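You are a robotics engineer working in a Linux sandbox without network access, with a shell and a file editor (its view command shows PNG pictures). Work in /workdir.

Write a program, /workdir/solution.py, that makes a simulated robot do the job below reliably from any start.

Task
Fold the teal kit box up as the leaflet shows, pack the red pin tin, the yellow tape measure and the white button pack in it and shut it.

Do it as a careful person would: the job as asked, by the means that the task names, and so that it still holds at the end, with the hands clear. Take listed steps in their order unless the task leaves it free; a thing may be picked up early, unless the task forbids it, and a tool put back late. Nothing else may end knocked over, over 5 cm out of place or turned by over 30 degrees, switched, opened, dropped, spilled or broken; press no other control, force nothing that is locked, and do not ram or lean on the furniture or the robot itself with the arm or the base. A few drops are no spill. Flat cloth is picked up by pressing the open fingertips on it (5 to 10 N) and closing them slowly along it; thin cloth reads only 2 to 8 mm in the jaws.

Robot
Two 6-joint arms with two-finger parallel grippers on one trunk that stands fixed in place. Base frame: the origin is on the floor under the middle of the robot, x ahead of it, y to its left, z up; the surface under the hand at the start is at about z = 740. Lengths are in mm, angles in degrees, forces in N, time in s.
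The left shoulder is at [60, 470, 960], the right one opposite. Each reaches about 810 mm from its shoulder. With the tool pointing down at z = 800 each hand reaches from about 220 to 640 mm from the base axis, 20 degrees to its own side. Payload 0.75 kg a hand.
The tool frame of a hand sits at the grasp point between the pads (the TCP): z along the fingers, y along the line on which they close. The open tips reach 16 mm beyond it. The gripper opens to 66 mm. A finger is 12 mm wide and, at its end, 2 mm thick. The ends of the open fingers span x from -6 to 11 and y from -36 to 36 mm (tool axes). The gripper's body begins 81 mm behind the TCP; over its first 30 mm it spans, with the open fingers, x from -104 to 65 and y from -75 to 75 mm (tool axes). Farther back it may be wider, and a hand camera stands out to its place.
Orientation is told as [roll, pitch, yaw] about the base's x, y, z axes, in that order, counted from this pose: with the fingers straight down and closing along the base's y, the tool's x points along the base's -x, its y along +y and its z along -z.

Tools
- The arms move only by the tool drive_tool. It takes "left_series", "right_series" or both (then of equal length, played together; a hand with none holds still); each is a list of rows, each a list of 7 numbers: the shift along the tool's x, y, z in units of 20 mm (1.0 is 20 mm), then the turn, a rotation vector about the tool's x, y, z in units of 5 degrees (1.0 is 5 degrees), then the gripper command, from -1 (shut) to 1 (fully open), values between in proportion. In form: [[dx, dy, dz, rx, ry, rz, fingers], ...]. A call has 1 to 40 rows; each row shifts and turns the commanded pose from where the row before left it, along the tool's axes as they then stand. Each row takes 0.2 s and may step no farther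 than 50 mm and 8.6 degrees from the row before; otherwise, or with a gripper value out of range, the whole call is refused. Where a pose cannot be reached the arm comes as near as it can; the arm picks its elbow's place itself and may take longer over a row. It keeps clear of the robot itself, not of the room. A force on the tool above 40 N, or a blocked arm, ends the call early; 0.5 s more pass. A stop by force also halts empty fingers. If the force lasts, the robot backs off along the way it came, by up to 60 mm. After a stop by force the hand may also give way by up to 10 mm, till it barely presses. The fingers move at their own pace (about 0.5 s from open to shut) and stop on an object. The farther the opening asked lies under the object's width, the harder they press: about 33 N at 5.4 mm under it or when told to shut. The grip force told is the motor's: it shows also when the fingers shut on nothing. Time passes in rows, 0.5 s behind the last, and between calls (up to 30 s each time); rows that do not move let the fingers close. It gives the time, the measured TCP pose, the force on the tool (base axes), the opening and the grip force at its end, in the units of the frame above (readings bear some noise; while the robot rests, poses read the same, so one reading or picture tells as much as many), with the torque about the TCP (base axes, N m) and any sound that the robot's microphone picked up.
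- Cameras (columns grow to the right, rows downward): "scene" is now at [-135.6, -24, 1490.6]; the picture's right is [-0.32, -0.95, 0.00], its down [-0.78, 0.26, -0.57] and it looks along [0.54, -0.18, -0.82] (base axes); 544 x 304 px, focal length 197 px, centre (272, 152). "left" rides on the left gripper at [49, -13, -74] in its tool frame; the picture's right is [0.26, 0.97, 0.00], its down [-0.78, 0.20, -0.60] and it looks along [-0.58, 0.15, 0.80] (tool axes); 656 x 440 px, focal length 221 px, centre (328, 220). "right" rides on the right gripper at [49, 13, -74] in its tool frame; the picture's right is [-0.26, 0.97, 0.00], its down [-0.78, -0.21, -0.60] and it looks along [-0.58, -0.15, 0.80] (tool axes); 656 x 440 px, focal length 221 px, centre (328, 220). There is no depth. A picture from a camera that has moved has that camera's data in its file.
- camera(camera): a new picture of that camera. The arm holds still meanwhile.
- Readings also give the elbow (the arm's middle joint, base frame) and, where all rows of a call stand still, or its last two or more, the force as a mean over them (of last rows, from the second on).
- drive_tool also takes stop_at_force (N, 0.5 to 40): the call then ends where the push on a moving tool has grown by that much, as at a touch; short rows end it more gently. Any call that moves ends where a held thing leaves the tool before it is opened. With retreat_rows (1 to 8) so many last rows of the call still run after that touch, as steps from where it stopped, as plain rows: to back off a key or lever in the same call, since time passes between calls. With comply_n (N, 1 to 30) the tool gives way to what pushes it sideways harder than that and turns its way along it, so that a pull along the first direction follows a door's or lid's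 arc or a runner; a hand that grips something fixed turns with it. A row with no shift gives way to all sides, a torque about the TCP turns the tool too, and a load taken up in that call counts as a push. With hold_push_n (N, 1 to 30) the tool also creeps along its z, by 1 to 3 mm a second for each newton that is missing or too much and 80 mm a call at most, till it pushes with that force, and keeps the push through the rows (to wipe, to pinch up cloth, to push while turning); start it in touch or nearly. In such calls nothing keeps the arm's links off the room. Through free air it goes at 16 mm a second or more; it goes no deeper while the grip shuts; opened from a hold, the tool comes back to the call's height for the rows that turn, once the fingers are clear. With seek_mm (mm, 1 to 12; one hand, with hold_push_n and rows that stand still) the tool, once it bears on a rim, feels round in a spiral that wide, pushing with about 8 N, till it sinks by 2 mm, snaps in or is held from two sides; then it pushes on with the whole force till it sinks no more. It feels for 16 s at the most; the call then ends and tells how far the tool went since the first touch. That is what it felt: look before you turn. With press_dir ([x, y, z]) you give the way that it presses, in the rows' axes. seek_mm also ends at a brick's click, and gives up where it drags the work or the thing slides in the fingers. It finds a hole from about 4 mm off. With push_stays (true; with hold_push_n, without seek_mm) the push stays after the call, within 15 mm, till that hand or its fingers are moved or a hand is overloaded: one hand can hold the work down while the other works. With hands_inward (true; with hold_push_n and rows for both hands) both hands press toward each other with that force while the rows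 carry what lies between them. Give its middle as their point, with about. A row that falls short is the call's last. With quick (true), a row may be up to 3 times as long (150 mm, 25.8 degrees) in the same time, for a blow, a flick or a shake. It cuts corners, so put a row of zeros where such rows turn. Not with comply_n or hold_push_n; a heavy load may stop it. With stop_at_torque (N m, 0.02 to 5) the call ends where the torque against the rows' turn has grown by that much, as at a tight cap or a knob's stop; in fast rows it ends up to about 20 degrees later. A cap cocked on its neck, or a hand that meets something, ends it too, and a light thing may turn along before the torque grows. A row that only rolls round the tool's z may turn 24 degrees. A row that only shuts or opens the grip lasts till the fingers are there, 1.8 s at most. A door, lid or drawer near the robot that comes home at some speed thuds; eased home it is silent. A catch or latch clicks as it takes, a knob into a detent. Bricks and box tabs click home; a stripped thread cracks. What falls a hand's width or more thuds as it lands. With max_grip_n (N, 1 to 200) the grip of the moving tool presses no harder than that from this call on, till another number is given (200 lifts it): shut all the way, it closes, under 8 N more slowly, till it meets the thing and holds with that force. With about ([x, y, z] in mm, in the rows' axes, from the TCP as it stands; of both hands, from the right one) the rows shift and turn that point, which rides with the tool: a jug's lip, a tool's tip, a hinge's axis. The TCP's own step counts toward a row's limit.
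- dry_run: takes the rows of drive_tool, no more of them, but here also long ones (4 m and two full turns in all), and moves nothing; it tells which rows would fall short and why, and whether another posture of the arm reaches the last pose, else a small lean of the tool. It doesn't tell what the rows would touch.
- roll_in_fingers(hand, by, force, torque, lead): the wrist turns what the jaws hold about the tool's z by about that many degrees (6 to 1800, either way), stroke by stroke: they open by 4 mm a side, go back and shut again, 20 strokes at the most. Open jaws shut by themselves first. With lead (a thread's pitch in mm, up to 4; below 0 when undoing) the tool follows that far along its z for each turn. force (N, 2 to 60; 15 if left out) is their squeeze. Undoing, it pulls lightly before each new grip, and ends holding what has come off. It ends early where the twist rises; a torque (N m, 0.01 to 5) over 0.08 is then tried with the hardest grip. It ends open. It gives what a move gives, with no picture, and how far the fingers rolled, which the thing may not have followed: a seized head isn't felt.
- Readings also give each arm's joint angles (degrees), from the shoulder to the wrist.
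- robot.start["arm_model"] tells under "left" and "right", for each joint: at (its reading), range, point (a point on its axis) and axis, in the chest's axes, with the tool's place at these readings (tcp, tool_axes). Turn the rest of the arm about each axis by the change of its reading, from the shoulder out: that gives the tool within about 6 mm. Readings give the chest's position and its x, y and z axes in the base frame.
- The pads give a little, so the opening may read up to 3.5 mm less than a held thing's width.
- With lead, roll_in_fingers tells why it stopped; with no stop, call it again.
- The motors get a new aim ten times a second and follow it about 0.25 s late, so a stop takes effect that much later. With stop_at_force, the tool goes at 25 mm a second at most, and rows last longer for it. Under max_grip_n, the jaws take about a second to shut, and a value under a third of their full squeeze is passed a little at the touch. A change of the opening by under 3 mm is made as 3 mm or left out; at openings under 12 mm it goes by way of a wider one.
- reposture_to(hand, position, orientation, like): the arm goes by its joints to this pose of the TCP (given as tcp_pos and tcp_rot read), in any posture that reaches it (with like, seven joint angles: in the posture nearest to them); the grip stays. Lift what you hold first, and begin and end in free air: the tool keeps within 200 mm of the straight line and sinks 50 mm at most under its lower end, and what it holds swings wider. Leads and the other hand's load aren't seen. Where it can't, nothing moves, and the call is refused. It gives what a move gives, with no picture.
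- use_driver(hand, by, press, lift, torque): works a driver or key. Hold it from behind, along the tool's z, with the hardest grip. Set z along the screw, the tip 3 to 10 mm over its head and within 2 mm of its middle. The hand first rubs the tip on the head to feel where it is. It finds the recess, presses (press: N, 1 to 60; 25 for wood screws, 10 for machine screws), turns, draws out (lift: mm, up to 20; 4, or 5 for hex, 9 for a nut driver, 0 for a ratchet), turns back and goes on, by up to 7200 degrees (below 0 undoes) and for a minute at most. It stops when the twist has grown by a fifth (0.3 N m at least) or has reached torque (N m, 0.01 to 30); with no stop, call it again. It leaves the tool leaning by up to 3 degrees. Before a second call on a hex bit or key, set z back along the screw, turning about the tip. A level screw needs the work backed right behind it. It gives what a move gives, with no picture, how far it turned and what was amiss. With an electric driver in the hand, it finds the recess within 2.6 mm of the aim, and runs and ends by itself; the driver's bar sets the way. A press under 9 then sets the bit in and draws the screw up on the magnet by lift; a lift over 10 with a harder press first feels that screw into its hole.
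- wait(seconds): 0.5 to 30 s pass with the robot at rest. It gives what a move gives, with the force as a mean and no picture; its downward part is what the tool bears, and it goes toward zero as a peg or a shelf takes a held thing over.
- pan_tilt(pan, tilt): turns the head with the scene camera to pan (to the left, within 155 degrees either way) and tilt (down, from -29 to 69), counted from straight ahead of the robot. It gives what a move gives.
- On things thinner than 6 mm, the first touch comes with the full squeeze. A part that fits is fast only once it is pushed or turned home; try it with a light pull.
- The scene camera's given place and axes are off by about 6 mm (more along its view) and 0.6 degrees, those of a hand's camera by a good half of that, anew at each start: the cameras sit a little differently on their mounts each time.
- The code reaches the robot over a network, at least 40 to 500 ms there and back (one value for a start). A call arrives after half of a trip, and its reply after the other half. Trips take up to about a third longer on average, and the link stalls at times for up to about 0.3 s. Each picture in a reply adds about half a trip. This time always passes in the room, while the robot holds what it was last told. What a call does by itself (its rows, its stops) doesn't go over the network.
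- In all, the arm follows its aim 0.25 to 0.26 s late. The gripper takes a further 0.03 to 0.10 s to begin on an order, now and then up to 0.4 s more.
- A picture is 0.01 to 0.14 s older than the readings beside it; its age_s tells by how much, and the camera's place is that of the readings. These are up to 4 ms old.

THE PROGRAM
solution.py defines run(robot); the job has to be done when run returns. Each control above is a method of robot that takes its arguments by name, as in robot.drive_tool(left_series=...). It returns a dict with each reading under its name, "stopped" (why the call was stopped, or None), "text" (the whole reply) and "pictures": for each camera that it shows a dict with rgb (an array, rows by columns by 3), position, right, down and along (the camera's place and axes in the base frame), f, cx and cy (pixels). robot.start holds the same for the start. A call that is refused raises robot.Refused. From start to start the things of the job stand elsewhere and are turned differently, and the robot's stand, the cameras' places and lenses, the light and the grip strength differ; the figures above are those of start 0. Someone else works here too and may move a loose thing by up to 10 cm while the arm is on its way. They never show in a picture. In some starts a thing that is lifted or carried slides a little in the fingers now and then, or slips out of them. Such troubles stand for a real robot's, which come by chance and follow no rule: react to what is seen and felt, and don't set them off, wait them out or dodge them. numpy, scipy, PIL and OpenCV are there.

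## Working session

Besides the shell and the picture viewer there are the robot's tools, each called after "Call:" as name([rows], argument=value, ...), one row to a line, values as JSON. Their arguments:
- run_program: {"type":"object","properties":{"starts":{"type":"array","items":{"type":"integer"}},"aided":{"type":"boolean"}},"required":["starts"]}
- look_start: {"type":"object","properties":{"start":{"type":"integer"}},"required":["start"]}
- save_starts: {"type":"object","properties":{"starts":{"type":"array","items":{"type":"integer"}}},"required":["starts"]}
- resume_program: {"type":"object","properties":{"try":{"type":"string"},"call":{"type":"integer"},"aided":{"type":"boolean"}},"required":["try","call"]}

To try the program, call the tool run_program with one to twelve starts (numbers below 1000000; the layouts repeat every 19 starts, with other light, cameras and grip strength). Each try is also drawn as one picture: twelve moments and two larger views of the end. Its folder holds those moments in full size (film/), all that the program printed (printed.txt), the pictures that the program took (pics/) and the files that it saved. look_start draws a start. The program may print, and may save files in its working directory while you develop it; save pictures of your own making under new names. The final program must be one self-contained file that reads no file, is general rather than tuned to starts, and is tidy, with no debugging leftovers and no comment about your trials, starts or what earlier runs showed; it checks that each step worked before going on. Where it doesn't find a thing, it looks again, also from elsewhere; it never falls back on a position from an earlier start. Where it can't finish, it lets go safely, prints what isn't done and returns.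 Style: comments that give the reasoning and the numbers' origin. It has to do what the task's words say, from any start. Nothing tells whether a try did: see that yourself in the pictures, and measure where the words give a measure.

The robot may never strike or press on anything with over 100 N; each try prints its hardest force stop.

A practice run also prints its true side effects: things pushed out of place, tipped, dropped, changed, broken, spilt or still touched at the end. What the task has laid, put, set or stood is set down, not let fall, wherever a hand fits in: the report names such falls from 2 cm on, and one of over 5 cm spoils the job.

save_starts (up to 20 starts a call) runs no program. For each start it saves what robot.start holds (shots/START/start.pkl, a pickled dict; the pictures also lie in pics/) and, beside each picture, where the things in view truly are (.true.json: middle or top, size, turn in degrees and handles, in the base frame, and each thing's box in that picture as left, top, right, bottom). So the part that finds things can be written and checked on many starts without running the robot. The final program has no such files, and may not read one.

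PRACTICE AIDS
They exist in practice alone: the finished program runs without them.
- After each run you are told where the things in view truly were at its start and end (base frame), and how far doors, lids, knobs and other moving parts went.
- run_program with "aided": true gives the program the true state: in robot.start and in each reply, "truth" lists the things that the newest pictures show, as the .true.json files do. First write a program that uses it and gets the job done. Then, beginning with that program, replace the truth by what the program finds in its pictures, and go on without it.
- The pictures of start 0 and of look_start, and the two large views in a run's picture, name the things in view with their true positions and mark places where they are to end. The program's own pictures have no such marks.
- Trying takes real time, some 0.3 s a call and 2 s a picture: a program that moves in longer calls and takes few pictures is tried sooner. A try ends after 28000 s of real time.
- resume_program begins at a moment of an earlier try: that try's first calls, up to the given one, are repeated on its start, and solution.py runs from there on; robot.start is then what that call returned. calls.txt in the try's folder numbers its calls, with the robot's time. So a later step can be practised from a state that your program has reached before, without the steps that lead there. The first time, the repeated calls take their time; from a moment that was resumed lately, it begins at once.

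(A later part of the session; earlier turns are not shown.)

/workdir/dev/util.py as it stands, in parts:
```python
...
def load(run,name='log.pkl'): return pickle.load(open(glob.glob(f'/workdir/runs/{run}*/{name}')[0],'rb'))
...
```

```bash
cd /workdir/dev
python3 - <<'E'
import json,glob,numpy as np
TP=np.load('trueposes.npy')
for s in range(19):
    T={}
    for f in glob.glob(f'/workdir/shots/{s}/pics/*.true.json'):
        for t in json.load(open(f))['things']: T[t['name']]=t
    L=T.get('box leaflet'); B=T.get('notions board')
    print(s,TP[s].round(), L and (L['centre'],L['yaw']), B and (B['centre'][:2],B['yaw']), [k for k in T if not k.startswith(('teal','red pin','yellow tape','white button','box leaf','notions'))])
    if s==0: print(L)
E
```

```text
0 [278. 157.   0.] ([583.0, 127.0, 873.0], -91.0) ([388.0, -224.0], -179.0) []
{'name': 'box leaflet', 'centre': [583.0, 127.0, 873.0], 'size': [420.0, 193.0, 265.0], 'yaw': -91.0, 'tilt': 0, 'foot_top_z': [740.0, 1005.0], 'box': [97, 190, 439, 440]}
1 [302. 161.  16.] ([563.0, 160.0, 873.0], -91.0) ([465.0, -196.0], -65.0) []
2 [453.  83.   5.] None None []
3 [343.  57.  18.] None ([481.0, -206.0], -80.0) []
4 [300.   7.  26.] ([565.0, 112.0, 873.0], -87.0) None []
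5 [403. 144.  -7.] None None []
6 [287.  42. -17.] ([580.0, 110.0, 873.0], -94.0) ([397.0, -252.0], 72.0) []
7 [293.  81.  -5.] ([567.0, 159.0, 873.0], -87.0) ([406.0, -228.0], -125.0) []
8 [341. 162.  -5.] ([620.0, 153.0, 873.0], -91.0) ([357.0, -219.0], 148.0) []
9 [304.  22.  27.] None ([368.0, -312.0], -90.0) []
10 [273. 165. -20.] ([577.0, 161.0, 873.0], -89.0) None []
11 [454.  84.   8.] None ([497.0, -230.0], -110.0) []
12 [381.  90.  17.] None ([487.0, -237.0], -71.0) []
13 [374. 157.   1.] None ([408.0, -142.0], 102.0) []
14 [272.  -2.   3.] None ([442.0, -311.0], 107.0) []
15 [285.  55.  11.] None ([460.0, -227.0], -179.0) []
16 [385. 117.  -4.] None ([372.0, -203.0], -121.0) []
17 [289.  34.   8.] ([583.0, 113.0, 873.0], -88.0) ([410.0, -275.0], -97.0) []
18 [282. 136. -15.] ([581.0, 205.0, 873.0], -86.0) ([393.0, -169.0], 63.0) []
```

```bash
cd /workdir/dev; ls -la; cat build.sh; cat lg; wc -l *.py; cat a_core.py
```

```text
total 168
drwxr-xr-x 2 agent agent  4096 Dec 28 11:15 .
drwxr-xr-x 9 agent agent  4096 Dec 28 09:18 ..
-rw-r--r-- 1 agent agent  9071 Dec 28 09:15 a_core.py
-rw-r--r-- 1 agent agent 14426 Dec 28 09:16 b_vision.py
-rw-r--r-- 1 agent agent  5032 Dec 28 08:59 ba.py
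-rwxr-xr-x 1 agent agent   164 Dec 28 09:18 build.sh
-rw-r--r-- 1 agent agent  8719 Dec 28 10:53 c_motion.py
-rw-r--r-- 1 agent agent  2154 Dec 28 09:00 cal.py
-rw-r--r-- 1 agent agent  3227 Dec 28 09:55 devtools.py
-rw-r--r-- 1 agent agent  2331 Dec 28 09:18 e1.py
-rw-r--r-- 1 agent agent  2109 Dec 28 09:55 e2.py
-rw-r--r-- 1 agent agent  3033 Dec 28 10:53 e3.py
-rw-r--r-- 1 agent agent  1834 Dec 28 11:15 e4.py
-rw-r--r-- 1 agent agent   697 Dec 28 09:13 env.py
-rw-r--r-- 1 agent agent  3257 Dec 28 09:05 fing.py
-rw-r--r-- 1 agent agent  1209 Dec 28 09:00 hinges.py
-rw-r--r-- 1 agent agent  2331 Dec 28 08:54 kin.py
-rwxr-xr-x 1 agent agent   163 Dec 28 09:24 lg
-rw-r--r-- 1 agent agent   794 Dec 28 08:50 lib0.py
-rw-r--r-- 1 agent agent   392 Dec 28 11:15 lib1.py
-rw-r--r-- 1 agent agent  1326 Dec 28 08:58 mont.py
-rw-r--r-- 1 agent agent  1162 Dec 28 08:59 rect.py
-rw-r--r-- 1 agent agent  2667 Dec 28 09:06 rob0.py
-rw-r--r-- 1 agent agent  1235 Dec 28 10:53 stiff.py
-rw-r--r-- 1 agent agent   936 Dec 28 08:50 t1.py
-rw-r--r-- 1 agent agent  1481 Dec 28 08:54 t2.py
-rw-r--r-- 1 agent agent   613 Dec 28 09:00 t3.py
-rw-r--r-- 1 agent agent  1254 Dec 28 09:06 t4.py
-rw-r--r-- 1 agent agent   762 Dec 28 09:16 test1.py
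-rw-r--r-- 1 agent agent   756 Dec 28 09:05 trk.py
-rw-r--r-- 1 agent agent   497 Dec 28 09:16 trk2.py
-rw-r--r-- 1 agent agent   584 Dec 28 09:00 trueposes.npy
-rw-r--r-- 1 agent agent   914 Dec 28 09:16 util.py
#!/bin/bash
cd /workdir/dev; cat a_core.py b_vision.py c_motion.py $(ls d_*.py 2>/dev/null) devtools.py "$@" > ../solution.py; python3 -m py_compile ../solution.py
#!/bin/bash
d=$(ls -d /workdir/runs/${1:-}* | tail -1); echo $d; sed 's/  */ /g; s/\[ /[/g; s/ \]/]/g' $d/log.txt | cut -c1-${2:-260}; tail -c 1500 $d/printed.txt
  218 a_core.py
  277 b_vision.py
   70 ba.py
  179 c_motion.py
   26 cal.py
   45 devtools.py
   31 e1.py
   33 e2.py
   42 e3.py
   26 e4.py
   13 env.py
   45 fing.py
   22 hinges.py
   41 kin.py
   17 lib0.py
    6 lib1.py
   20 mont.py
   17 rect.py
   46 rob0.py
   27 stiff.py
   19 t1.py
   22 t2.py
   14 t3.py
   25 t4.py
   11 test1.py
   13 trk.py
    9 trk2.py
   15 util.py
 1329 total
import cv2
import numpy as np
from scipy.ndimage import map_coordinates
from scipy.optimize import least_squares
from scipy.spatial.transform import Rotation

X, Y, Z = np.eye(3)
HANDS = ('left', 'right')
TABLE = 740.0


class Failed(Exception):
    """A step did not work, even when tried again."""


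def vec(*values):
    return np.array(values, float)


def unit(v):
    return np.asarray(v, float) / np.linalg.norm(v)


def rot(axis, degrees):
    """The matrix of a turn about a unit axis."""
    x, y, z = axis
    c, s = np.cos(np.radians(degrees)), np.sin(np.radians(degrees))
    return c * np.eye(3) + s * np.array([[0, -z, y], [z, 0, -x], [-y, x, 0]]) + (1 - c) * np.outer(axis, axis)


def turn_by(rotvec):
    return Rotation.from_rotvec(np.radians(rotvec)).as_matrix()


def turn_of(R):
    return np.degrees(Rotation.from_matrix(R).as_rotvec())


def wrap(degrees):
    return (degrees + 180.0) % 360.0 - 180.0


# ---------------------------------------------------------------------------------------------
# The arms. Link lengths and joint ranges are those of robot.start["arm_model"].
# ---------------------------------------------------------------------------------------------
UPPER_ARM = vec(59.55, 0, 300)
FOREARM = 300.0
WRIST_TO_TCP = 199.8
JOINT_RANGE = np.array([[-175, 175], [-104, 70], [2, 178], [-175, 175], [-105, 126], [-175, 175]], float)
FLANGE = np.array([[0, 0, 1], [0, 1, 0], [-1, 0, 0]], float)
FINGERS_DOWN = np.diag([-1.0, 1.0, -1.0])
# The middle of the fingers' ends in the tool frame. All poses of the plan are poses of this point.
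TIP = vec(4.3, 0, 16.3)
SIDE = {'left': 1, 'right': -1}


def shoulder(hand):
    return vec(60, 470 * SIDE[hand], 960)


def chain(hand, q):
    """The TCP's place and axes, and a point and the axis of each joint, at the joint angles q."""
    s, p = SIDE[hand], shoulder(hand)
    R = rot(Z, -s * q[0]) @ rot(Y, q[1])
    joints = [(p, -s * Z), (p, R[:, 1])]
    p, R = p + R @ UPPER_ARM, R @ rot(Y, q[2] - 90)
    joints.append((p, R[:, 1]))
    p, R = p + FOREARM * R[:, 0], R @ rot(X, -s * q[3])
    joints += [(p, -s * R[:, 0]), (p, R[:, 1])]
    R = R @ rot(Y, q[4]) @ rot(X, -s * q[5])
    joints.append((p, -s * R[:, 0]))
    return p + WRIST_TO_TCP * R[:, 0], R @ FLANGE, joints


def joint_angles(hand, p, R):
    """The joint angles, elbow up and wrist bent forward, that put the TCP at a pose; None if too far."""
    s = SIDE[hand]
    w = p - WRIST_TO_TCP * R[:, 2] - shoulder(hand)
    a, b, d = np.linalg.norm(UPPER_ARM), FOREARM, np.linalg.norm(w)
    if not 20 < d < a + b:
        return None
    heading = np.degrees(np.arctan2(w[1], w[0]))
    rise = np.arctan2(w[2], np.hypot(w[0], w[1]))
    upper = np.degrees(rise + np.arccos((a * a + d * d - b * b) / (2 * a * d)))
    fore = np.degrees(rise - np.arccos((b * b + d * d - a * a) / (2 * b * d)))
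    lift = 90 - upper - np.degrees(np.arctan2(UPPER_ARM[0], UPPER_ARM[2]))
    M = (rot(Z, heading) @ rot(Y, -fore)).T @ R @ FLANGE.T
    roll, bend, spin = np.degrees([np.arctan2(M[1, 0], -M[2, 0]), np.arccos(np.clip(M[0, 0], -1, 1)),
                                   np.arctan2(M[0, 1], M[0, 2])])
    return vec(-s * heading, lift, 90 - fore - lift, -s * roll, bend, -s * spin)


def read_pose(reply, hand):
    R = Rotation.from_euler('xyz', reply[hand + '_tcp_rot'], degrees=True).as_matrix() @ FINGERS_DOWN
    return np.array(reply[hand + '_tcp_pos'], float), R


def tool_axes(along, closing):
    """Tool axes with the fingers pointing along one direction and closing (nearly) along another."""
    z = unit(along)
    y = unit(closing - z * (z @ closing))
    return np.column_stack([np.cross(y, z), y, z])


class Calibration:
    """What lies between an arm's readings and its true pose: the zeros of its six joints (degrees),
    a shift of its foot (mm), and the shift and turn of the camera on its mount."""
    SPREAD = np.r_[[2.5] * 6, [5.0] * 3, [3.0] * 3, [0.3] * 3]

    def __init__(self, hand, values=None):
        self.hand = hand
        self.values = np.zeros(15) if values is None else values

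    def tip(self, q):
        p, R, _ = chain(self.hand, q + self.values[:6])
        return p + self.values[6:9] + R @ TIP, R

    def joints(self, p, R):
        q = joint_angles(self.hand, p - R @ TIP - self.values[6:9], R)
        return None if q is None else q - self.values[:6]

    def mount(self):
        """The camera's place and its axes (right, down, along) in the tool frame, as the task gives them."""
        s = SIDE[self.hand]
        along = unit(vec(-0.575, 0.1525 * s, 0.8038))
        right = unit(np.cross(along, Z) * -1)
        axes = np.column_stack([-right, np.cross(along, -right), along])
        return vec(49, -13 * s, -73.8) + self.values[9:12], turn_by(self.values[12:]) @ axes

    def camera(self, q):
        p, R = self.tip(q)
        place, axes = self.mount()
        return p + R @ (place - TIP), R @ axes


# ---------------------------------------------------------------------------------------------
# The box. Its frame has u across the blank, v from the front wall toward the lid, and its origin
# on the table under the middle of the floor. The outlines are measured on the flat blank (mm).
# ---------------------------------------------------------------------------------------------
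CARD = 2.9
HALF_WIDTH, HALF_DEPTH, WALL = 89.0, 76.6, 51.0
EAR_CREASE, EAR_END = 73.3, 132.5
TOP_CREASE, INNER_CREASE, INNER_END = -127.7, -134.4, -182.7
LID_CREASE, TUCK_CREASE, TUCK_END = 127.6, 271.3, 315.4
WING_CREASE, WING_END = 84.5, 127.7


class Panel:
    """A stiff piece of the blank. It turns about a crease that runs through a point, and lies on
    the outward side of it; a positive angle lifts it off the table."""

    def __init__(self, name, parent, crease, outward, outline):
        self.name, self.parent = name, parent
        self.crease, self.outward = vec(*crease, CARD / 2), vec(*outward, 0)
        self.axis = np.cross(self.outward, Z)
        outline = np.array(outline, float)
        area = np.sum(outline[:, 0] * np.roll(outline[:, 1], -1) - outline[:, 1] * np.roll(outline[:, 0], -1))
        self.outline = outline if area > 0 else outline[::-1]


def make_panels():
    def both(half):
        return half + [(-u, v) for u, v in half[::-1]]

    panels = [
        Panel('floor', None, (0, 0), (0, 0), both([(89.8, -HALF_DEPTH), (89.8, HALF_DEPTH)])),
        Panel('front', 'floor', (0, -HALF_DEPTH), (0, -1), both([(89.8, TOP_CREASE), (89.8, -HALF_DEPTH)])),
        Panel('top', 'front', (0, TOP_CREASE), (0, -1), both([(89.8, INNER_CREASE), (89.8, TOP_CREASE)])),
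        Panel('inner', 'top', (0, INNER_CREASE), (0, -1), both([(83.2, INNER_END), (86.1, INNER_CREASE)])),
        Panel('back', 'floor', (0, HALF_DEPTH), (0, 1), both([(89.8, HALF_DEPTH), (89.8, LID_CREASE)])),
        Panel('lid', 'back', (0, LID_CREASE), (0, 1), both([(85, LID_CREASE), (85, TUCK_CREASE)])),
        Panel('tuck', 'lid', (0, TUCK_CREASE), (0, 1), both([(80.3, TUCK_CREASE), (68.2, TUCK_END)]))]
    for name, s in (('far', 1), ('near', -1)):
        panels.append(Panel(name, 'floor', (s * HALF_WIDTH, 0), (s, 0), [
            (s * u, v) for u, v in [(HALF_WIDTH, -74), (140, -74), (140, 74), (HALF_WIDTH, 74)]]))
        for end, t in (('front', -1), ('back', 1)):
            panels.append(Panel(f'{name} {end} ear', name, (0, t * EAR_CREASE), (0, t), [
                (s * u, t * v) for u, v in [(91.7, EAR_CREASE), (138.1, EAR_CREASE), (138.1, 112.7),
                                            (128.1, EAR_END), (91.7, EAR_END)]]))
        panels.append(Panel(f'{name} wing', 'lid', (s * WING_CREASE, 0), (s, 0), [
            (s * u, v) for u, v in [(WING_CREASE, 135.2), (96.8, 138.9), (108.8, 150), (118.1, 164.4),
                                    (WING_END, 181.5), (WING_END, 248.8), (WING_CREASE, 265.9)]]))
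    return {panel.name: panel for panel in panels}


PANELS = make_panels()


class Box:
    """Where the box lies (x, y, yaw) and how far each crease is folded (degrees), by name."""

    def __init__(self, state):
        self.state = {**{name: 0.0 for name in PANELS if name != 'floor'}, **state}
        self.R = rot(Z, self.state['yaw'])
        self.origin = vec(self.state['x'], self.state['y'], TABLE)
        self._frames = {'floor': (self.origin, self.R)}

    def __getitem__(self, name):
        return self.state[name]

    def but(self, changes):
        return Box({**self.state, **changes})

    def frame(self, name):
        """The shift and turn that take a point of the flat blank to its place on this panel."""
        if name not in self._frames:
            panel = PANELS[name]
            p, R = self.frame(panel.parent)
            turned = R @ rot(panel.axis, self.state[name])
            self._frames[name] = (p + (R - turned) @ panel.crease, turned)
        return self._frames[name]

    def at(self, u, v, height=0.0, panel='floor'):
        p, R = self.frame(panel)
        return p + R @ vec(u, v, height)

    def local(self, point):
        return (point - self.origin) @ self.R
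```

```bash
cd /workdir/dev; cat c_motion.py; cat devtools.py; cat lib1.py
```

```text
# ---------------------------------------------------------------------------------------------
# Moving. Plans are made for the true fingertips; the calibration turns them into joint angles,
# and the command leads those by each joint's sag and friction.
# ---------------------------------------------------------------------------------------------
FULL_OPENING = 66.0
# Motor torque for each degree that a joint is held off its command (N m).
JOINT_STIFFNESS = vec(1.2, 3.9, 3.3, 0.3, 1.8, 0.3)


class Pose:
    """Where the fingertips are to be: their middle, the tool's axes, their opening (mm), and the
    force (N) with which they are to press on what they touch there."""

    def __init__(self, p, R, opening, push=(0, 0, 0)):
        self.p, self.R, self.opening, self.push = np.array(p, float), R, opening, np.array(push, float)

    def but(self, **changes):
        return Pose(**{**vars(self), **changes})

    def shifted(self, by):
        return self.but(p=self.p + by)

    def turned(self, axis, degrees, about):
        R = rot(axis, degrees)
        return self.but(p=about + R @ (self.p - about), R=R @ self.R)

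    def finger(self, direction):
        """The tip of the finger that lies toward a direction."""
        return self.p + self.R[:, 1] * np.sign(self.R[:, 1] @ direction) * self.opening / 2

    def steps_to(self, other, step):
        """How many rows lead to another pose, at step mm a row (a degree counts as 4 mm)."""
        turn = np.linalg.norm(turn_of(other.R @ self.R.T))
        return int(np.ceil(max(np.linalg.norm(other.p - self.p), 4 * turn, abs(other.opening - self.opening) / 2,
                               np.linalg.norm(other.push - self.push), 1e-6) / step))

    def toward(self, other, share):
        return Pose(self.p + (other.p - self.p) * share, turn_by(turn_of(other.R @ self.R.T) * share) @ self.R,
                    self.opening + (other.opening - self.opening) * share, self.push + (other.push - self.push) * share)


def aim(heading, elevation, spin=0.0):
    """Tool axes for fingers that point toward a heading and so many degrees below the level. With no
    spin they close level and the hand camera is underneath; with 90 they close in an upright plane."""
    return rot(Z, heading) @ rot(Y, elevation - 90) @ rot(Z, spin) @ FINGERS_DOWN


class Arm:
    def __init__(self, hand, reply):
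        self.hand, self.cal = hand, Calibration(hand)
        # For each joint: its steady lag and its lag by friction (degrees), and how sure these are.
        self.lag = np.column_stack([np.zeros(6), [0.3, 0.65, 0.55, 0.1, 0.15, 0.4]])
        self.doubt = np.tile(np.diag([0.5, 0.2]) ** 2, (6, 1, 1))
        self.read(reply)
        self.restart(reply)

    def read(self, reply):
        self.q = joint_angles(self.hand, *read_pose(reply, self.hand))
        self.opening = reply[self.hand + '_opening']
        self.force = np.array(reply[self.hand + '_contact_force'])

    def restart(self, reply):
        """At the start and after a stop, the robot takes the measured pose as its command."""
        self.command = read_pose(reply, self.hand)
        self.goal, self.sense = self.pose, np.zeros(6)
        self.doubt[:, 0, 0] += 0.3 ** 2

    @property
    def pose(self):
        return Pose(*self.cal.tip(self.q), self.opening)

    def joints(self, pose, margin=1.0):
        q = self.cal.joints(pose.p, pose.R)
        if q is None or np.any(q < JOINT_RANGE[:, 0] + margin) or np.any(q > JOINT_RANGE[:, 1] - margin):
            return None
        return q

    def give(self, q, force):
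        """How far the joints yield to a force on the fingertips."""
        p, R, joints = chain(self.hand, q)
        return np.array([np.cross(axis, p + R @ TIP - point) @ force for point, axis in joints]) / 1000 / JOINT_STIFFNESS

    def rows(self, path):
        """The rows of drive_tool for a list of poses. Keeps track of the command that they leave."""
        rows, last = [], self.q
        for pose in path:
            q = self.joints(pose)
            if q is None:
                raise Failed(f'the {self.hand} arm does not reach {np.round(pose.p)}')
            self.sense = np.clip(self.sense + (q - last) / 0.08, -1, 1)
            self.lead = self.lag[:, 0] + self.lag[:, 1] * self.sense
            p, R, _ = chain(self.hand, q + self.lead + self.give(q, pose.push))
            shift, turn = (p - self.command[0]) @ self.command[1], turn_of(self.command[1].T @ R)
            # A row may be 50 mm and 8.6 degrees long; what is cut off here, the next row makes up for.
            share = min(1, 49 / max(np.linalg.norm(shift), 1), 8.4 / max(np.linalg.norm(turn), 1))
            self.command = (self.command[0] + self.command[1] @ shift * share, self.command[1] @ turn_by(turn * share))
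            grip = np.clip(2 * pose.opening / FULL_OPENING - 1, -1, 1)
            rows.append([float(v) for v in (*(shift * share / 20), *(turn * share / 5), grip)])
            self.doubt[:, 0, 0] += 0.04 ** 2 * np.linalg.norm(shift) / 10
            self.goal, last = pose, q
        return rows

    def learn(self, before):
        """After a move through free air, a Kalman filter takes the miss of each joint into its lags."""
        behind = joint_angles(self.hand, *self.command) - self.q
        # With the wrist nearly straight, its two rolls cannot be told apart.
        for j in range(6) if self.q[4] > 20 else (0, 1, 2):
            seen = vec(1, self.sense[j])
            surprise = behind[j] - seen @ self.lag[j]
            slid = (self.q[j] - before[j]) * self.sense[j] > 0.05
            if abs(self.sense[j]) == 1 and (slid or surprise * self.sense[j] > 0):
                gain = self.doubt[j] @ seen / (seen @ self.doubt[j] @ seen + 0.1 ** 2)
                self.lag[j] += gain * surprise
                self.lag[j, 1] = np.clip(self.lag[j, 1], 0, 1.3)
                self.doubt[j] += np.diag([0.04, 0.015]) ** 2 - np.outer(gain, seen @ self.doubt[j])


class Body:
    """The robot: both arms and the cameras."""

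    def __init__(self, robot):
        self.robot, self.reply = robot, robot.start
        self.arms = {hand: Arm(hand, robot.start) for hand in HANDS}
        self.scene_error = np.zeros(6)
        self.heard = ''

    def play(self, paths, free=False, **options):
        """Runs a list of poses, one for each row, on one or both hands. Tells whether it ran to its end."""
        count = max(map(len, paths.values()))
        paths = {hand: path + path[-1:] * (count - len(path)) for hand, path in paths.items()}
        for first in range(0, count, 40):
            before = {hand: self.arms[hand].q for hand in paths}
            series = {hand + '_series': self.arms[hand].rows(path[first:first + 40]) for hand, path in paths.items()}
            self.reply = self.robot.drive_tool(**series, **options)
            text = self.reply['text']
            self.heard += text
            for arm in self.arms.values():
                arm.read(self.reply)
            if self.reply['stopped'] or 'approached as far as' in text:
                for hand in paths:
                    self.arms[hand].restart(self.reply)
                return False
            if free:
                for hand in paths:
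                    self.arms[hand].learn(before[hand])
        return True

    def path(self, hand, poses, step):
        path, last = [], self.arms[hand].goal
        for pose in poses:
            count = last.steps_to(pose, step)
            path += [last.toward(pose, (i + 1) / count) for i in range(count)]
            last = pose
        return path

    def move(self, hand, *poses, step=4.0, **options):
        """Takes a hand through poses at step mm a row, where it may touch things."""
        return self.play({hand: self.path(hand, poses, step)}, **options)

    def fly(self, hand, *poses, step=20.0, within=None):
        """Takes a hand through poses in free air, and then closes in on the last to within so many mm."""
        arm, path = self.arms[hand], self.path(hand, poses, step)
        done = self.play({hand: path + path[-1:]}, free=True)
        for _ in range(4):
            if not done or within is None or np.linalg.norm(arm.pose.p - poses[-1].p) < within:
                break
            done = self.play({hand: [poses[-1]] * 2}, free=True)
        return done

    def look(self, name):
        picture = self.robot.camera(camera=name)['pictures'][name]
        if name not in HANDS:
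            return View(name, picture)
        return View(name, picture, self.arms[name].q, self.arms[name].opening)

    def camera(self, view):
        return self.arms[view.name].cal.camera(view.q) if view.name in HANDS else moved(view.given, self.scene_error)


# ------------------------------- development only -------------------------------
import pickle, glob, time
np.set_printoptions(suppress=True, precision=1, linewidth=200)
LOG = open('log.txt', 'w')
def log(*a): print(*a, file=LOG, flush=True)
SHORT = {'left side': 'near', 'right side': 'far', 'left front ear': 'near front ear', 'right front ear': 'far front ear', 'left back ear': 'near back ear',
         'right back ear': 'far back ear', 'front wall': 'front', 'wall top': 'top', 'inner wall': 'inner', 'back wall': 'back', 'lid': 'lid', 'left lid wing': 'near wing', 'right lid wing': 'far wing'}
class Spy:
    def __init__(s, robot, n=0):
        s.robot = robot; s.start = robot.start; s.Refused = robot.Refused; s.n = n; s.truth = robot.start.get('truth'); s.rec = []; s.last = robot.start
    def __getattr__(s, name):
        def call(**kw):
            r = getattr(s.robot, name)(**kw); s.n += 1; s.truth = r.get('truth', s.truth)
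            if 'left_tcp_pos' in r: s.last = r
            s.rec.append((s.n, name, {k: v for k, v in r.items() if k not in ('pictures', 'text')}))
            extra = [l for l in r['text'].split('\n') if not l.startswith(('t:', 'left_', 'right_', 'chest', 'left joints', 'right joints', 'head', 'taken', 'stops so far'))]
            if extra: log('   !', s.n, str(extra)[:300])
            return r
        return call
    def state(s):
        out = {}
        for t in s.truth or []:
            if t['name'] == 'teal kit box': out.update(x=t['centre'][0], y=t['centre'][1], yaw=t['yaw'], z=t['centre'][2], tilt=t['tilt'])
            elif 'now' in t: out[SHORT.get(t['name'][13:], 'tuck' if 'tuck' in t['name'] or 'flap' in t['name'] else t['name'])] = t['now']
        return out
    def brief(s):
        st = s.state(); ab = lambda k: ''.join(w[0] for w in k.split()).upper() if ' ' in k else k
        return ' '.join(f'{ab(k)}={v:g}' for k, v in sorted(st.items(), key=lambda kv: (kv[0] not in ('x', 'y', 'yaw'), kv[0])) if k in ('x', 'y', 'yaw') or (abs(v) > .5 if k != 'z' else v > 742))
DATA = []
def say(body, hand, tag='', box=None):
    a = body.arms[hand]; DATA.append((hand, a.q, joint_angles(hand, *a.command), a.force, np.array(body.reply[hand + '_wrist_torque']))); pickle.dump(DATA, open('data.pkl', 'wb'))
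    a = body.arms[hand]; R = np.eye(3) if box is None else box.R
    log(body.robot.n, hand[0], tag, 'tip', a.pose.p if box is None else box.local(a.pose.p), 'err', (a.pose.p - a.goal.p) @ R, 'F', a.force @ R, 'o', a.opening, 'g', body.reply[hand + '_gripper_force'], '|', body.robot.brief())
import sys, types
def _mod():
    m = types.ModuleType('solmod'); sys.modules['solmod'] = m
    for k, v in list(globals().items()):
        if isinstance(v, type) and v.__module__ in (__name__, 'solmod'): v.__module__ = 'solmod'; setattr(m, k, v)
def checkpoint(name, obj, body):
    _mod(); r, rep = body.robot, body.reply; body.robot = None; body.reply = {k: v for k, v in rep.items() if k != 'pictures'}
    pickle.dump((r.n, obj), open(f'ck_{name}.pkl', 'wb')); body.robot = r; body.reply = rep; log('CHECKPOINT', name, 'call', r.n)
def restore(run, name):
    _mod(); return pickle.load(open(glob.glob(f'/workdir/runs/{run}*/ck_{name}.pkl')[0], 'rb'))
def tip_at(point, R, opening, finger=None, low=-Z, push=(0, 0, 0)):
    p = point - R[:, 0] * np.clip(8 * R[:, 0] @ low, -1, 1) * 4.7
    if finger is not None: p = p - R[:, 1] * np.sign(R[:, 1] @ finger) * opening / 2
    return Pose(p, R, opening, push)
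def truebox(body):
    body.look('scene'); st = body.robot.state(); return Box({k: v for k, v in st.items() if k not in ('z', 'tilt')})
```

```bash
cd /workdir/dev; cat b_vision.py; cat e1.py
```

```text
# ---------------------------------------------------------------------------------------------
# Seeing. The box is found by fitting the edges of its model to the pictures.
# ---------------------------------------------------------------------------------------------
class View:
    """One picture, with the joint readings of the hand that took it (None for the scene camera)."""

    def __init__(self, name, picture, q=None, opening=None):
        self.name, self.q, self.opening = name, q, opening
        self.f, self.centre = picture['f'], vec(picture['cx'], picture['cy']) - 0.5
        self.given = (np.array(picture['position'], float),
                      np.array([picture['right'], picture['down'], picture['along']], float).T)
        self.rgb = np.asarray(picture['rgb'], np.float32)
        self.height, self.width = self.rgb.shape[:2]
        smooth = cv2.GaussianBlur(self.rgb, (0, 0), 1.0)
        # Teal lacks red. The ratio tells card from table in any light; the difference places an edge.
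        self.excess = self.rgb[..., 1:].mean(2) - self.rgb[..., 0]
        self.bright = self.rgb.max(2)
        self.teal = (smooth[..., 1:].mean(2) + 12) / (smooth[..., 0] + 12) > 1.32
        self.dark = (smooth.max(2) < 72) & ~self.teal

    def project(self, camera, points):
        local = (points - camera[0]) @ camera[1]
        return self.f * local[..., :2] / np.maximum(local[..., 2:], 1.0) + self.centre

    def depth(self, camera, points):
        return (points - camera[0]) @ camera[1][:, 2]

    def on_plane(self, camera, pixels, z):
        rays = np.concatenate([(pixels - self.centre) / self.f, np.ones_like(pixels[..., :1])], -1) @ camera[1].T
        return camera[0] + rays * (z - camera[0][2]) / np.minimum(rays[..., 2:], -1e-3)

    def sample(self, image, pixels, outside=0.0):
        return map_coordinates(np.asarray(image, np.float32), [pixels[..., 1], pixels[..., 0]], order=1, cval=outside)

    def from_above(self, camera, image, z):
        """The image as a map of the plane at height z, on the cells of GRID; 0 where it isn't seen."""
        points = np.dstack([GRID, np.full(GRID.shape[:2], z)])
        return self.sample(image, self.project(camera, points)) * (self.depth(camera, points) > 20)

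    def normals(self, camera, points, along, outward):
        """Where points of an edge show, and the picture's direction across the edge to its outer side."""
        at = self.project(camera, points)
        tangent = self.project(camera, points + along) - at
        normal = tangent[:, ::-1] * [1, -1] / np.maximum(np.linalg.norm(tangent, axis=1, keepdims=True), 1e-6)
        side = np.sum((self.project(camera, points + outward) - at) * normal, axis=1, keepdims=True)
        return at, normal * np.where(side < 0, -1, 1)

    def steps(self, image, at, normal, reach, allowed):
        """Looks across an edge, within reach pixels, for the steepest fall of the image that
        allowed(pixels inside, pixels outside) admits. Gives its size and its place."""
        offsets = np.arange(-reach - 1.5, reach + 1.6, 0.5)
        line = at[:, None] + normal[:, None] * offsets[:, None]
        step = normal[:, None]
        fall = np.nan_to_num(self.sample(image, line - step, np.nan) - self.sample(image, line + step, np.nan))
        score = fall * allowed(line - 2.5 * step, line + 2.5 * step) * (1 - 0.4 * (offsets / (reach + 1.5)) ** 2)
        best = score[:, 3:-3].argmax(1)[:, None] + 3
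        near = best + np.arange(-3, 4)
        weight = np.take_along_axis(fall, near, 1)
        weight = np.maximum(weight - 0.4 * weight[:, 3:4], 0) + 1e-9
        shift = (weight * offsets[near]).sum(1) / weight.sum(1)
        return np.take_along_axis(score, best, 1)[:, 0], at + normal * shift[:, None]


CELL = 4.0
GRID = np.dstack(np.meshgrid(np.arange(-60, 900, CELL), np.arange(-640, 720, CELL), indexing='ij'))


def edge_samples(panel, spacing=4.0):
    """Points along a panel's outline, with the outward direction there, in the blank's frame."""
    points, outward = [], []
    for a, b in zip(panel.outline, np.roll(panel.outline, -1, 0)):
        length = np.linalg.norm(b - a)
        count = max(1, int((length - 4) / spacing))
        points += [[*(a + (b - a) * t), CARD / 2] for t in (2 + (np.arange(count) + 0.5) * (length - 4) / count) / length]
        outward += [[(b - a)[1] / length, (a - b)[0] / length, 0]] * count
    return np.array(points), np.array(outward)


EDGES = {name: edge_samples(panel) for name, panel in PANELS.items()}


def first_hit(box, origin, targets):
    """How far along the ray to each target (as a share of its length) the first panel is met."""
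    nearest = np.full(len(targets), np.inf)
    for name, panel in PANELS.items():
        p, R = box.frame(name)
        start, rays = (origin - p) @ R, (targets - origin) @ R
        sides = np.roll(panel.outline, -1, 0) - panel.outline
        inward = sides[:, ::-1] * [-1, 1]
        for height in (0, CARD):
            share = (height - start[2]) / np.where(np.abs(rays[:, 2]) < 1e-9, 1e-9, rays[:, 2])
            met = start[:2] + rays[:, :2] * share[:, None]
            inside = np.all(met @ inward.T >= np.sum(panel.outline * inward, axis=1), axis=1) & (share > 0)
            nearest = np.where(inside, np.minimum(nearest, share), nearest)
    return nearest


class Outline:
    """The edge points of a box's model that a camera should see, and where they should show."""

    def __init__(self, view, camera, box):
        names, flat, points, along, outward = [], [], [], [], []
        for name, (samples, out) in EDGES.items():
            p, R = box.frame(name)
            eye = (camera[0] - p) @ R - samples
            # Where the cut rim faces the camera the outline is the far face's edge, else the near one's.
            shown = samples + Z * (CARD / 2 * np.sign(eye[:, 2:]) * -np.sign(np.sum(eye * out, 1, keepdims=True)))
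            names += [name] * len(samples)
            flat.append(shown)
            points.append(p + shown @ R.T)
            along.append(np.cross(Z, out) @ R.T)
            outward.append((out + (shown - samples)) @ R.T)
        names, flat, points, along, outward = np.array(names), *map(np.vstack, (flat, points, along, outward))
        at, normal = view.normals(camera, points, along, outward)
        depth = view.depth(camera, points)
        keep = (depth > 25) & np.all((at > 3) & (at < [view.width - 4, view.height - 4]), axis=1)
        # A ray just outside the edge shows what lies behind it: nothing of the box, or a farther panel.
        beside = np.c_[(at + 2.5 * normal - view.centre) / view.f, np.ones(len(at))] * depth[:, None]
        behind = np.full(len(at), -np.inf)
        behind[keep] = (first_hit(box, camera[0], camera[0] + beside[keep] @ camera[1].T) - 1) * depth[keep]
        keep &= behind > 10
        self.names, self.flat, self.at, self.normal = names[keep], flat[keep], at[keep], normal[keep]
        self.against_room = np.isinf(behind[keep])


class Matches:
    """Edge points of the box's model, paired with the places where a picture shows them."""

    def __init__(self, view, camera, box, reach):
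        outline = Outline(view, camera, box)

        def card_to_room(inside, outside):
            # A dark neighbour may be a finger in front of the card, so such edges are left out.
            return view.sample(view.teal, inside) * (1 - view.sample(view.teal | view.dark, outside, 1))

        size, found = view.steps(view.excess, outline.at, outline.normal, reach, card_to_room)
        keep = (size > 10) & outline.against_room
        self.view, self.found, self.normal = view, found[keep], outline.normal[keep]
        self.names, self.flat = outline.names[keep], outline.flat[keep]
        self.groups = [(name, self.names == name) for name in set(self.names)]

    def misses(self, camera, box):
        points = np.zeros_like(self.flat)
        for name, rows in self.groups:
            p, R = box.frame(name)
            points[rows] = p + self.flat[rows] @ R.T
        return np.sum((self.view.project(camera, points) - self.found) * self.normal, axis=1)


def robust_fit(misses, spread, start, scale):
    """Least squares in which the pixel misses count less beyond scale, while each unknown is drawn
    to zero as its spread says. Gives the unknowns and their standard errors."""
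    x = start.copy()
    for _ in range(4):
        miss = misses(x)
        slopes = np.column_stack([(misses(x + 0.01 * step) - miss) / 0.01 for step in np.eye(len(x))])
        # Neighbouring edge points err together, so each counts as if it were good to 1.5 px only.
        weight = 1 / (1 + (miss / scale) ** 2) / max(1.5, scale) ** 2
        normal = (slopes.T * weight) @ slopes + np.diag(spread ** -2.0)
        step = np.linalg.solve(normal, (slopes.T * weight) @ miss + x / spread ** 2)
        x -= step
        if np.abs(step).max() < 0.02:
            break
    return x, np.sqrt(np.diag(np.linalg.inv(normal)))


def moved(camera, x):
    return camera[0] + x[:3], turn_by(x[3:6]) @ camera[1]


def search_blank(maps, yaws):
    """Slides the flat blank over a map that is positive on card and negative on bare table."""
    size, best = 181, (-np.inf, None)
    for yaw in yaws:
        box = Box(dict(x=0, y=0, yaw=yaw))
        shape = np.zeros((size, size), np.float32)
        for panel in PANELS.values():
            corners = np.array([box.at(u, v)[1::-1] for u, v in panel.outline]) / CELL + size // 2
            cv2.fillPoly(shape, [np.round(corners).astype(np.int32)], 1)
        shape -= (cv2.dilate(shape, np.ones((9, 9))) - shape) * 1.5
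        score = cv2.filter2D(maps.astype(np.float32), -1, shape, borderType=cv2.BORDER_CONSTANT)
        cell = np.unravel_index(score.argmax(), score.shape)
        if score[cell] > best[0]:
            best = (score[cell], Box(dict(x=GRID[cell][0], y=GRID[cell][1], yaw=yaw)))
    return best


def card_map(view, camera):
    return view.from_above(camera, view.teal * 1.0 - (~view.teal & ~view.dark), TABLE + CARD)


def finger_edges(opening):
    """Points on the outlines of both fingers near their ends (tool frame, measured on the gripper)."""
    lines = [((9.0, 0.1, 16.5), (-0.4, 0.0, 16.5), 0.2, 0.8, 6), ((-0.4, 0.0, 16.5), (-19.0, 5.1, -35), 0.04, 0.9, 16),
             ((9.0, 2.26, 17.2), (14.57, 13.72, -10), 0.06, 0.9, 14)]
    points, along, outward = [], [], []
    for s in (1, -1):
        for a, b, first, last, count in lines:
            a, b = [(vec(*end) + Y * opening / 2) * [1, s, 1] for end in (a, b)]
            on = a + (b - a) * np.linspace(first, last, count)[:, None]
            points.append(on)
            along.append(np.tile(unit(b - a), (count, 1)))
            outward.append((on - vec(0, s * (opening / 2 + 3), 0)) / 20)
    return map(np.vstack, (points, along, outward))


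def find_mount(views):
    """How a hand's camera sits on its mount, from where the open fingers show in its pictures."""
    hand = views[0].name
    points, along, outward = finger_edges(views[0].opening)

    def mount(shift):
        return Calibration(hand, np.r_[np.zeros(9), shift, np.zeros(3)]).mount()

    # The fingers stand still in the picture while the room moves, so the brightest of all views is clean.
    light = np.log(np.max([view.bright for view in views], axis=0) + 30)
    view = views[0]
    _, normal = view.normals(mount(np.zeros(3)), points, along, outward)
    span = np.arange(-8, 8.1, 1.0)
    shifts = np.stack(np.meshgrid(span, span, span), -1).reshape(-1, 1, 3)
    at = view.project(mount(np.zeros(3)), points - shifts)
    contrast = np.clip(view.sample(light, at + 2 * normal) - view.sample(light, at - 2 * normal), 0, 0.6)
    shift = shifts[contrast.sum(1).argmax(), 0]
    for reach in (3, 2):
        size, found = view.steps(-np.exp(light), view.project(mount(shift), points), normal, reach, lambda *_: 1)
        good = size > 15
        shift, _ = robust_fit(lambda x: 4 * np.sum(((view.project(mount(x), points) - found) * normal)[good], 1),
                              np.full(3, 3.0), shift, 2.0)
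    return shift


def place_camera(view, camera, box):
    """Where a camera truly is, as the flat blank shows it, starting from a rough place."""
    _, seen = search_blank(card_map(view, camera), box['yaw'] + np.arange(-10, 10.1, 2.5))
    turn = box.R @ seen.R.T
    start = np.r_[box.origin + turn @ (camera[0] - seen.origin) - camera[0], turn_of(turn)]
    best = None
    for x in (start, np.zeros(6)):
        for reach in (16, 12, 8, 5, 3, 2):
            matches = Matches(view, moved(camera, x), box, reach)
            x, _ = robust_fit(lambda x: matches.misses(moved(camera, x), box), np.r_[[12.0] * 3, [3.5] * 3], x, reach / 3)
        count = np.sum(np.abs(matches.misses(moved(camera, x), box)) < 0.7)
        if best is None or count > best[0]:
            best = (count, matches)
    return best


def calibrate(views, box):
    """Finds both arms' calibrations and the flat blank's place from pictures of the blank."""
    mounts = {hand: find_mount([view for view in views if view.name == hand]) for hand in HANDS}
    base = {hand: np.r_[np.zeros(9), mounts[hand], np.zeros(3)] for hand in HANDS}
    spread = Calibration.SPREAD.copy()
    spread[9:12] = 0.35

    def unpack(x):
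        cals = {hand: Calibration(hand, base[hand] + x[15 * i:15 * i + 15]) for i, hand in enumerate(HANDS)}
        cameras = [cals[view.name].camera(view.q) if view.name in cals else moved(view.given, x[30:36])
                   for view in views]
        return cals, cameras, box.but({key: box[key] + d for key, d in zip(('x', 'y', 'yaw'), x[36:])})

    def misses(x):
        _, cameras, placed = unpack(x)
        return np.concatenate([m.misses(camera, placed) for m, camera in zip(matches, cameras)])

    spread = np.r_[spread, spread, [5.0] * 3, [0.5] * 3, 30, 30, 10]
    x = np.zeros(39)
    matches = [place_camera(view, camera, box)[1] for view, camera in zip(views, unpack(x)[1])]
    for scale in (20, 8, 3):
        x, _ = robust_fit(misses, spread, x, scale)
    for reach in (5, 3, 2):
        _, cameras, placed = unpack(x)
        matches = [Matches(view, camera, placed, reach) for view, camera in zip(views, cameras)]
        x, _ = robust_fit(misses, spread, x, reach / 3)
    cals, cameras, placed = unpack(x)
    return cals, x[30:36], placed, [m.misses(camera, placed) for m, camera in zip(matches, cameras)]
def survey(body):
    start = body.robot.start
    views = [View(n, p) if n == 'scene' else View(n, p, body.arms[n].q, body.arms[n].opening) for n, p in start['pictures'].items()]
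    _, box = search_blank(sum(card_map(v, v.given) * (1 if v.name == 'scene' else .3) for v in views), np.arange(-60, 61, 3))
    park = {h: Pose((300, 380 * SIDE[h], 980), aim(0, 90), 66) for h in HANDS}
    body.fly('right', park['right'])
    views = []
    for hand in HANDS:
        s = SIDE[hand]; x = box['x']; y = box['y'] + (60 if s > 0 else -30)
        for dx, dy, z, R in [(-20, 90, 900, aim(-90 * s, 90, 15 * s)), (-20, 20, 850, aim(-80 * s, 60, 90 * s)), (-40, 20, 870, aim(0, 105)), (10, 20, 850, aim(-60 * s, 55, -100 * s)), (-10, 60, 850, aim(-90 * s, 80))]:
            pose = Pose((max(x + dx, 290), y + dy * s, z), R, 66)
            if body.arms[hand].joints(pose, 4) is None: log('skip', hand, dx, dy); continue
            body.fly(hand, pose); say(body, hand); views.append(body.look(hand))
        body.fly(hand, park[hand])
    views.append(body.look('scene'))
    cals, body.scene_error, box, res = calibrate(views, box)
    for h in HANDS: body.arms[h].cal = cals[h]; body.arms[h].goal = body.arms[h].pose; log(cals[h].values)
    log(box['x'], box['y'], box['yaw'], [(len(r), np.median(abs(r)).round(2).item()) for r in res])
    return box
def run(robot):
    body = Body(Spy(robot)); box = survey(body)
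    checkpoint('survey', (body, box), body)
    for h, P, R in (('left', (330, 480, 740), aim(0, 90)), ('right', (260, -50, 743), aim(70, 55))):
        a = body.arms[h]; P = vec(*P); pose = Pose(P + 15 * Z, R, 0)
        body.fly(h, pose.shifted(60 * Z), pose, within=1); say(body, h)
        for z in (8, 4, 2, 1, 0, -1, -2): body.fly(h, pose.but(p=P + z * Z)) if z > 1 else body.move(h, pose.but(p=P + z * Z)); say(body, h)
        if h == 'left':
            pose = pose.but(p=P, push=(0, 0, -15)); body.move(h, pose); say(body, h)
            for d in (3 * Y, 6 * Y, 0 * Y, -3 * Y, -6 * Y, 0 * Y, 4 * X, 8 * X, -4 * X, -8 * X):
                body.move(h, pose.but(push=pose.push + d / 3)); say(body, h, d); log('   dq', (joint_angles(h, *a.command) - a.q - a.lag[:, 0]).round(2).tolist(), a.give(a.q, a.goal.push).round(2).tolist())
        body.move(h, Pose(P + 60 * Z, R, 0)); log(a.lag.T.round(2).tolist())
```

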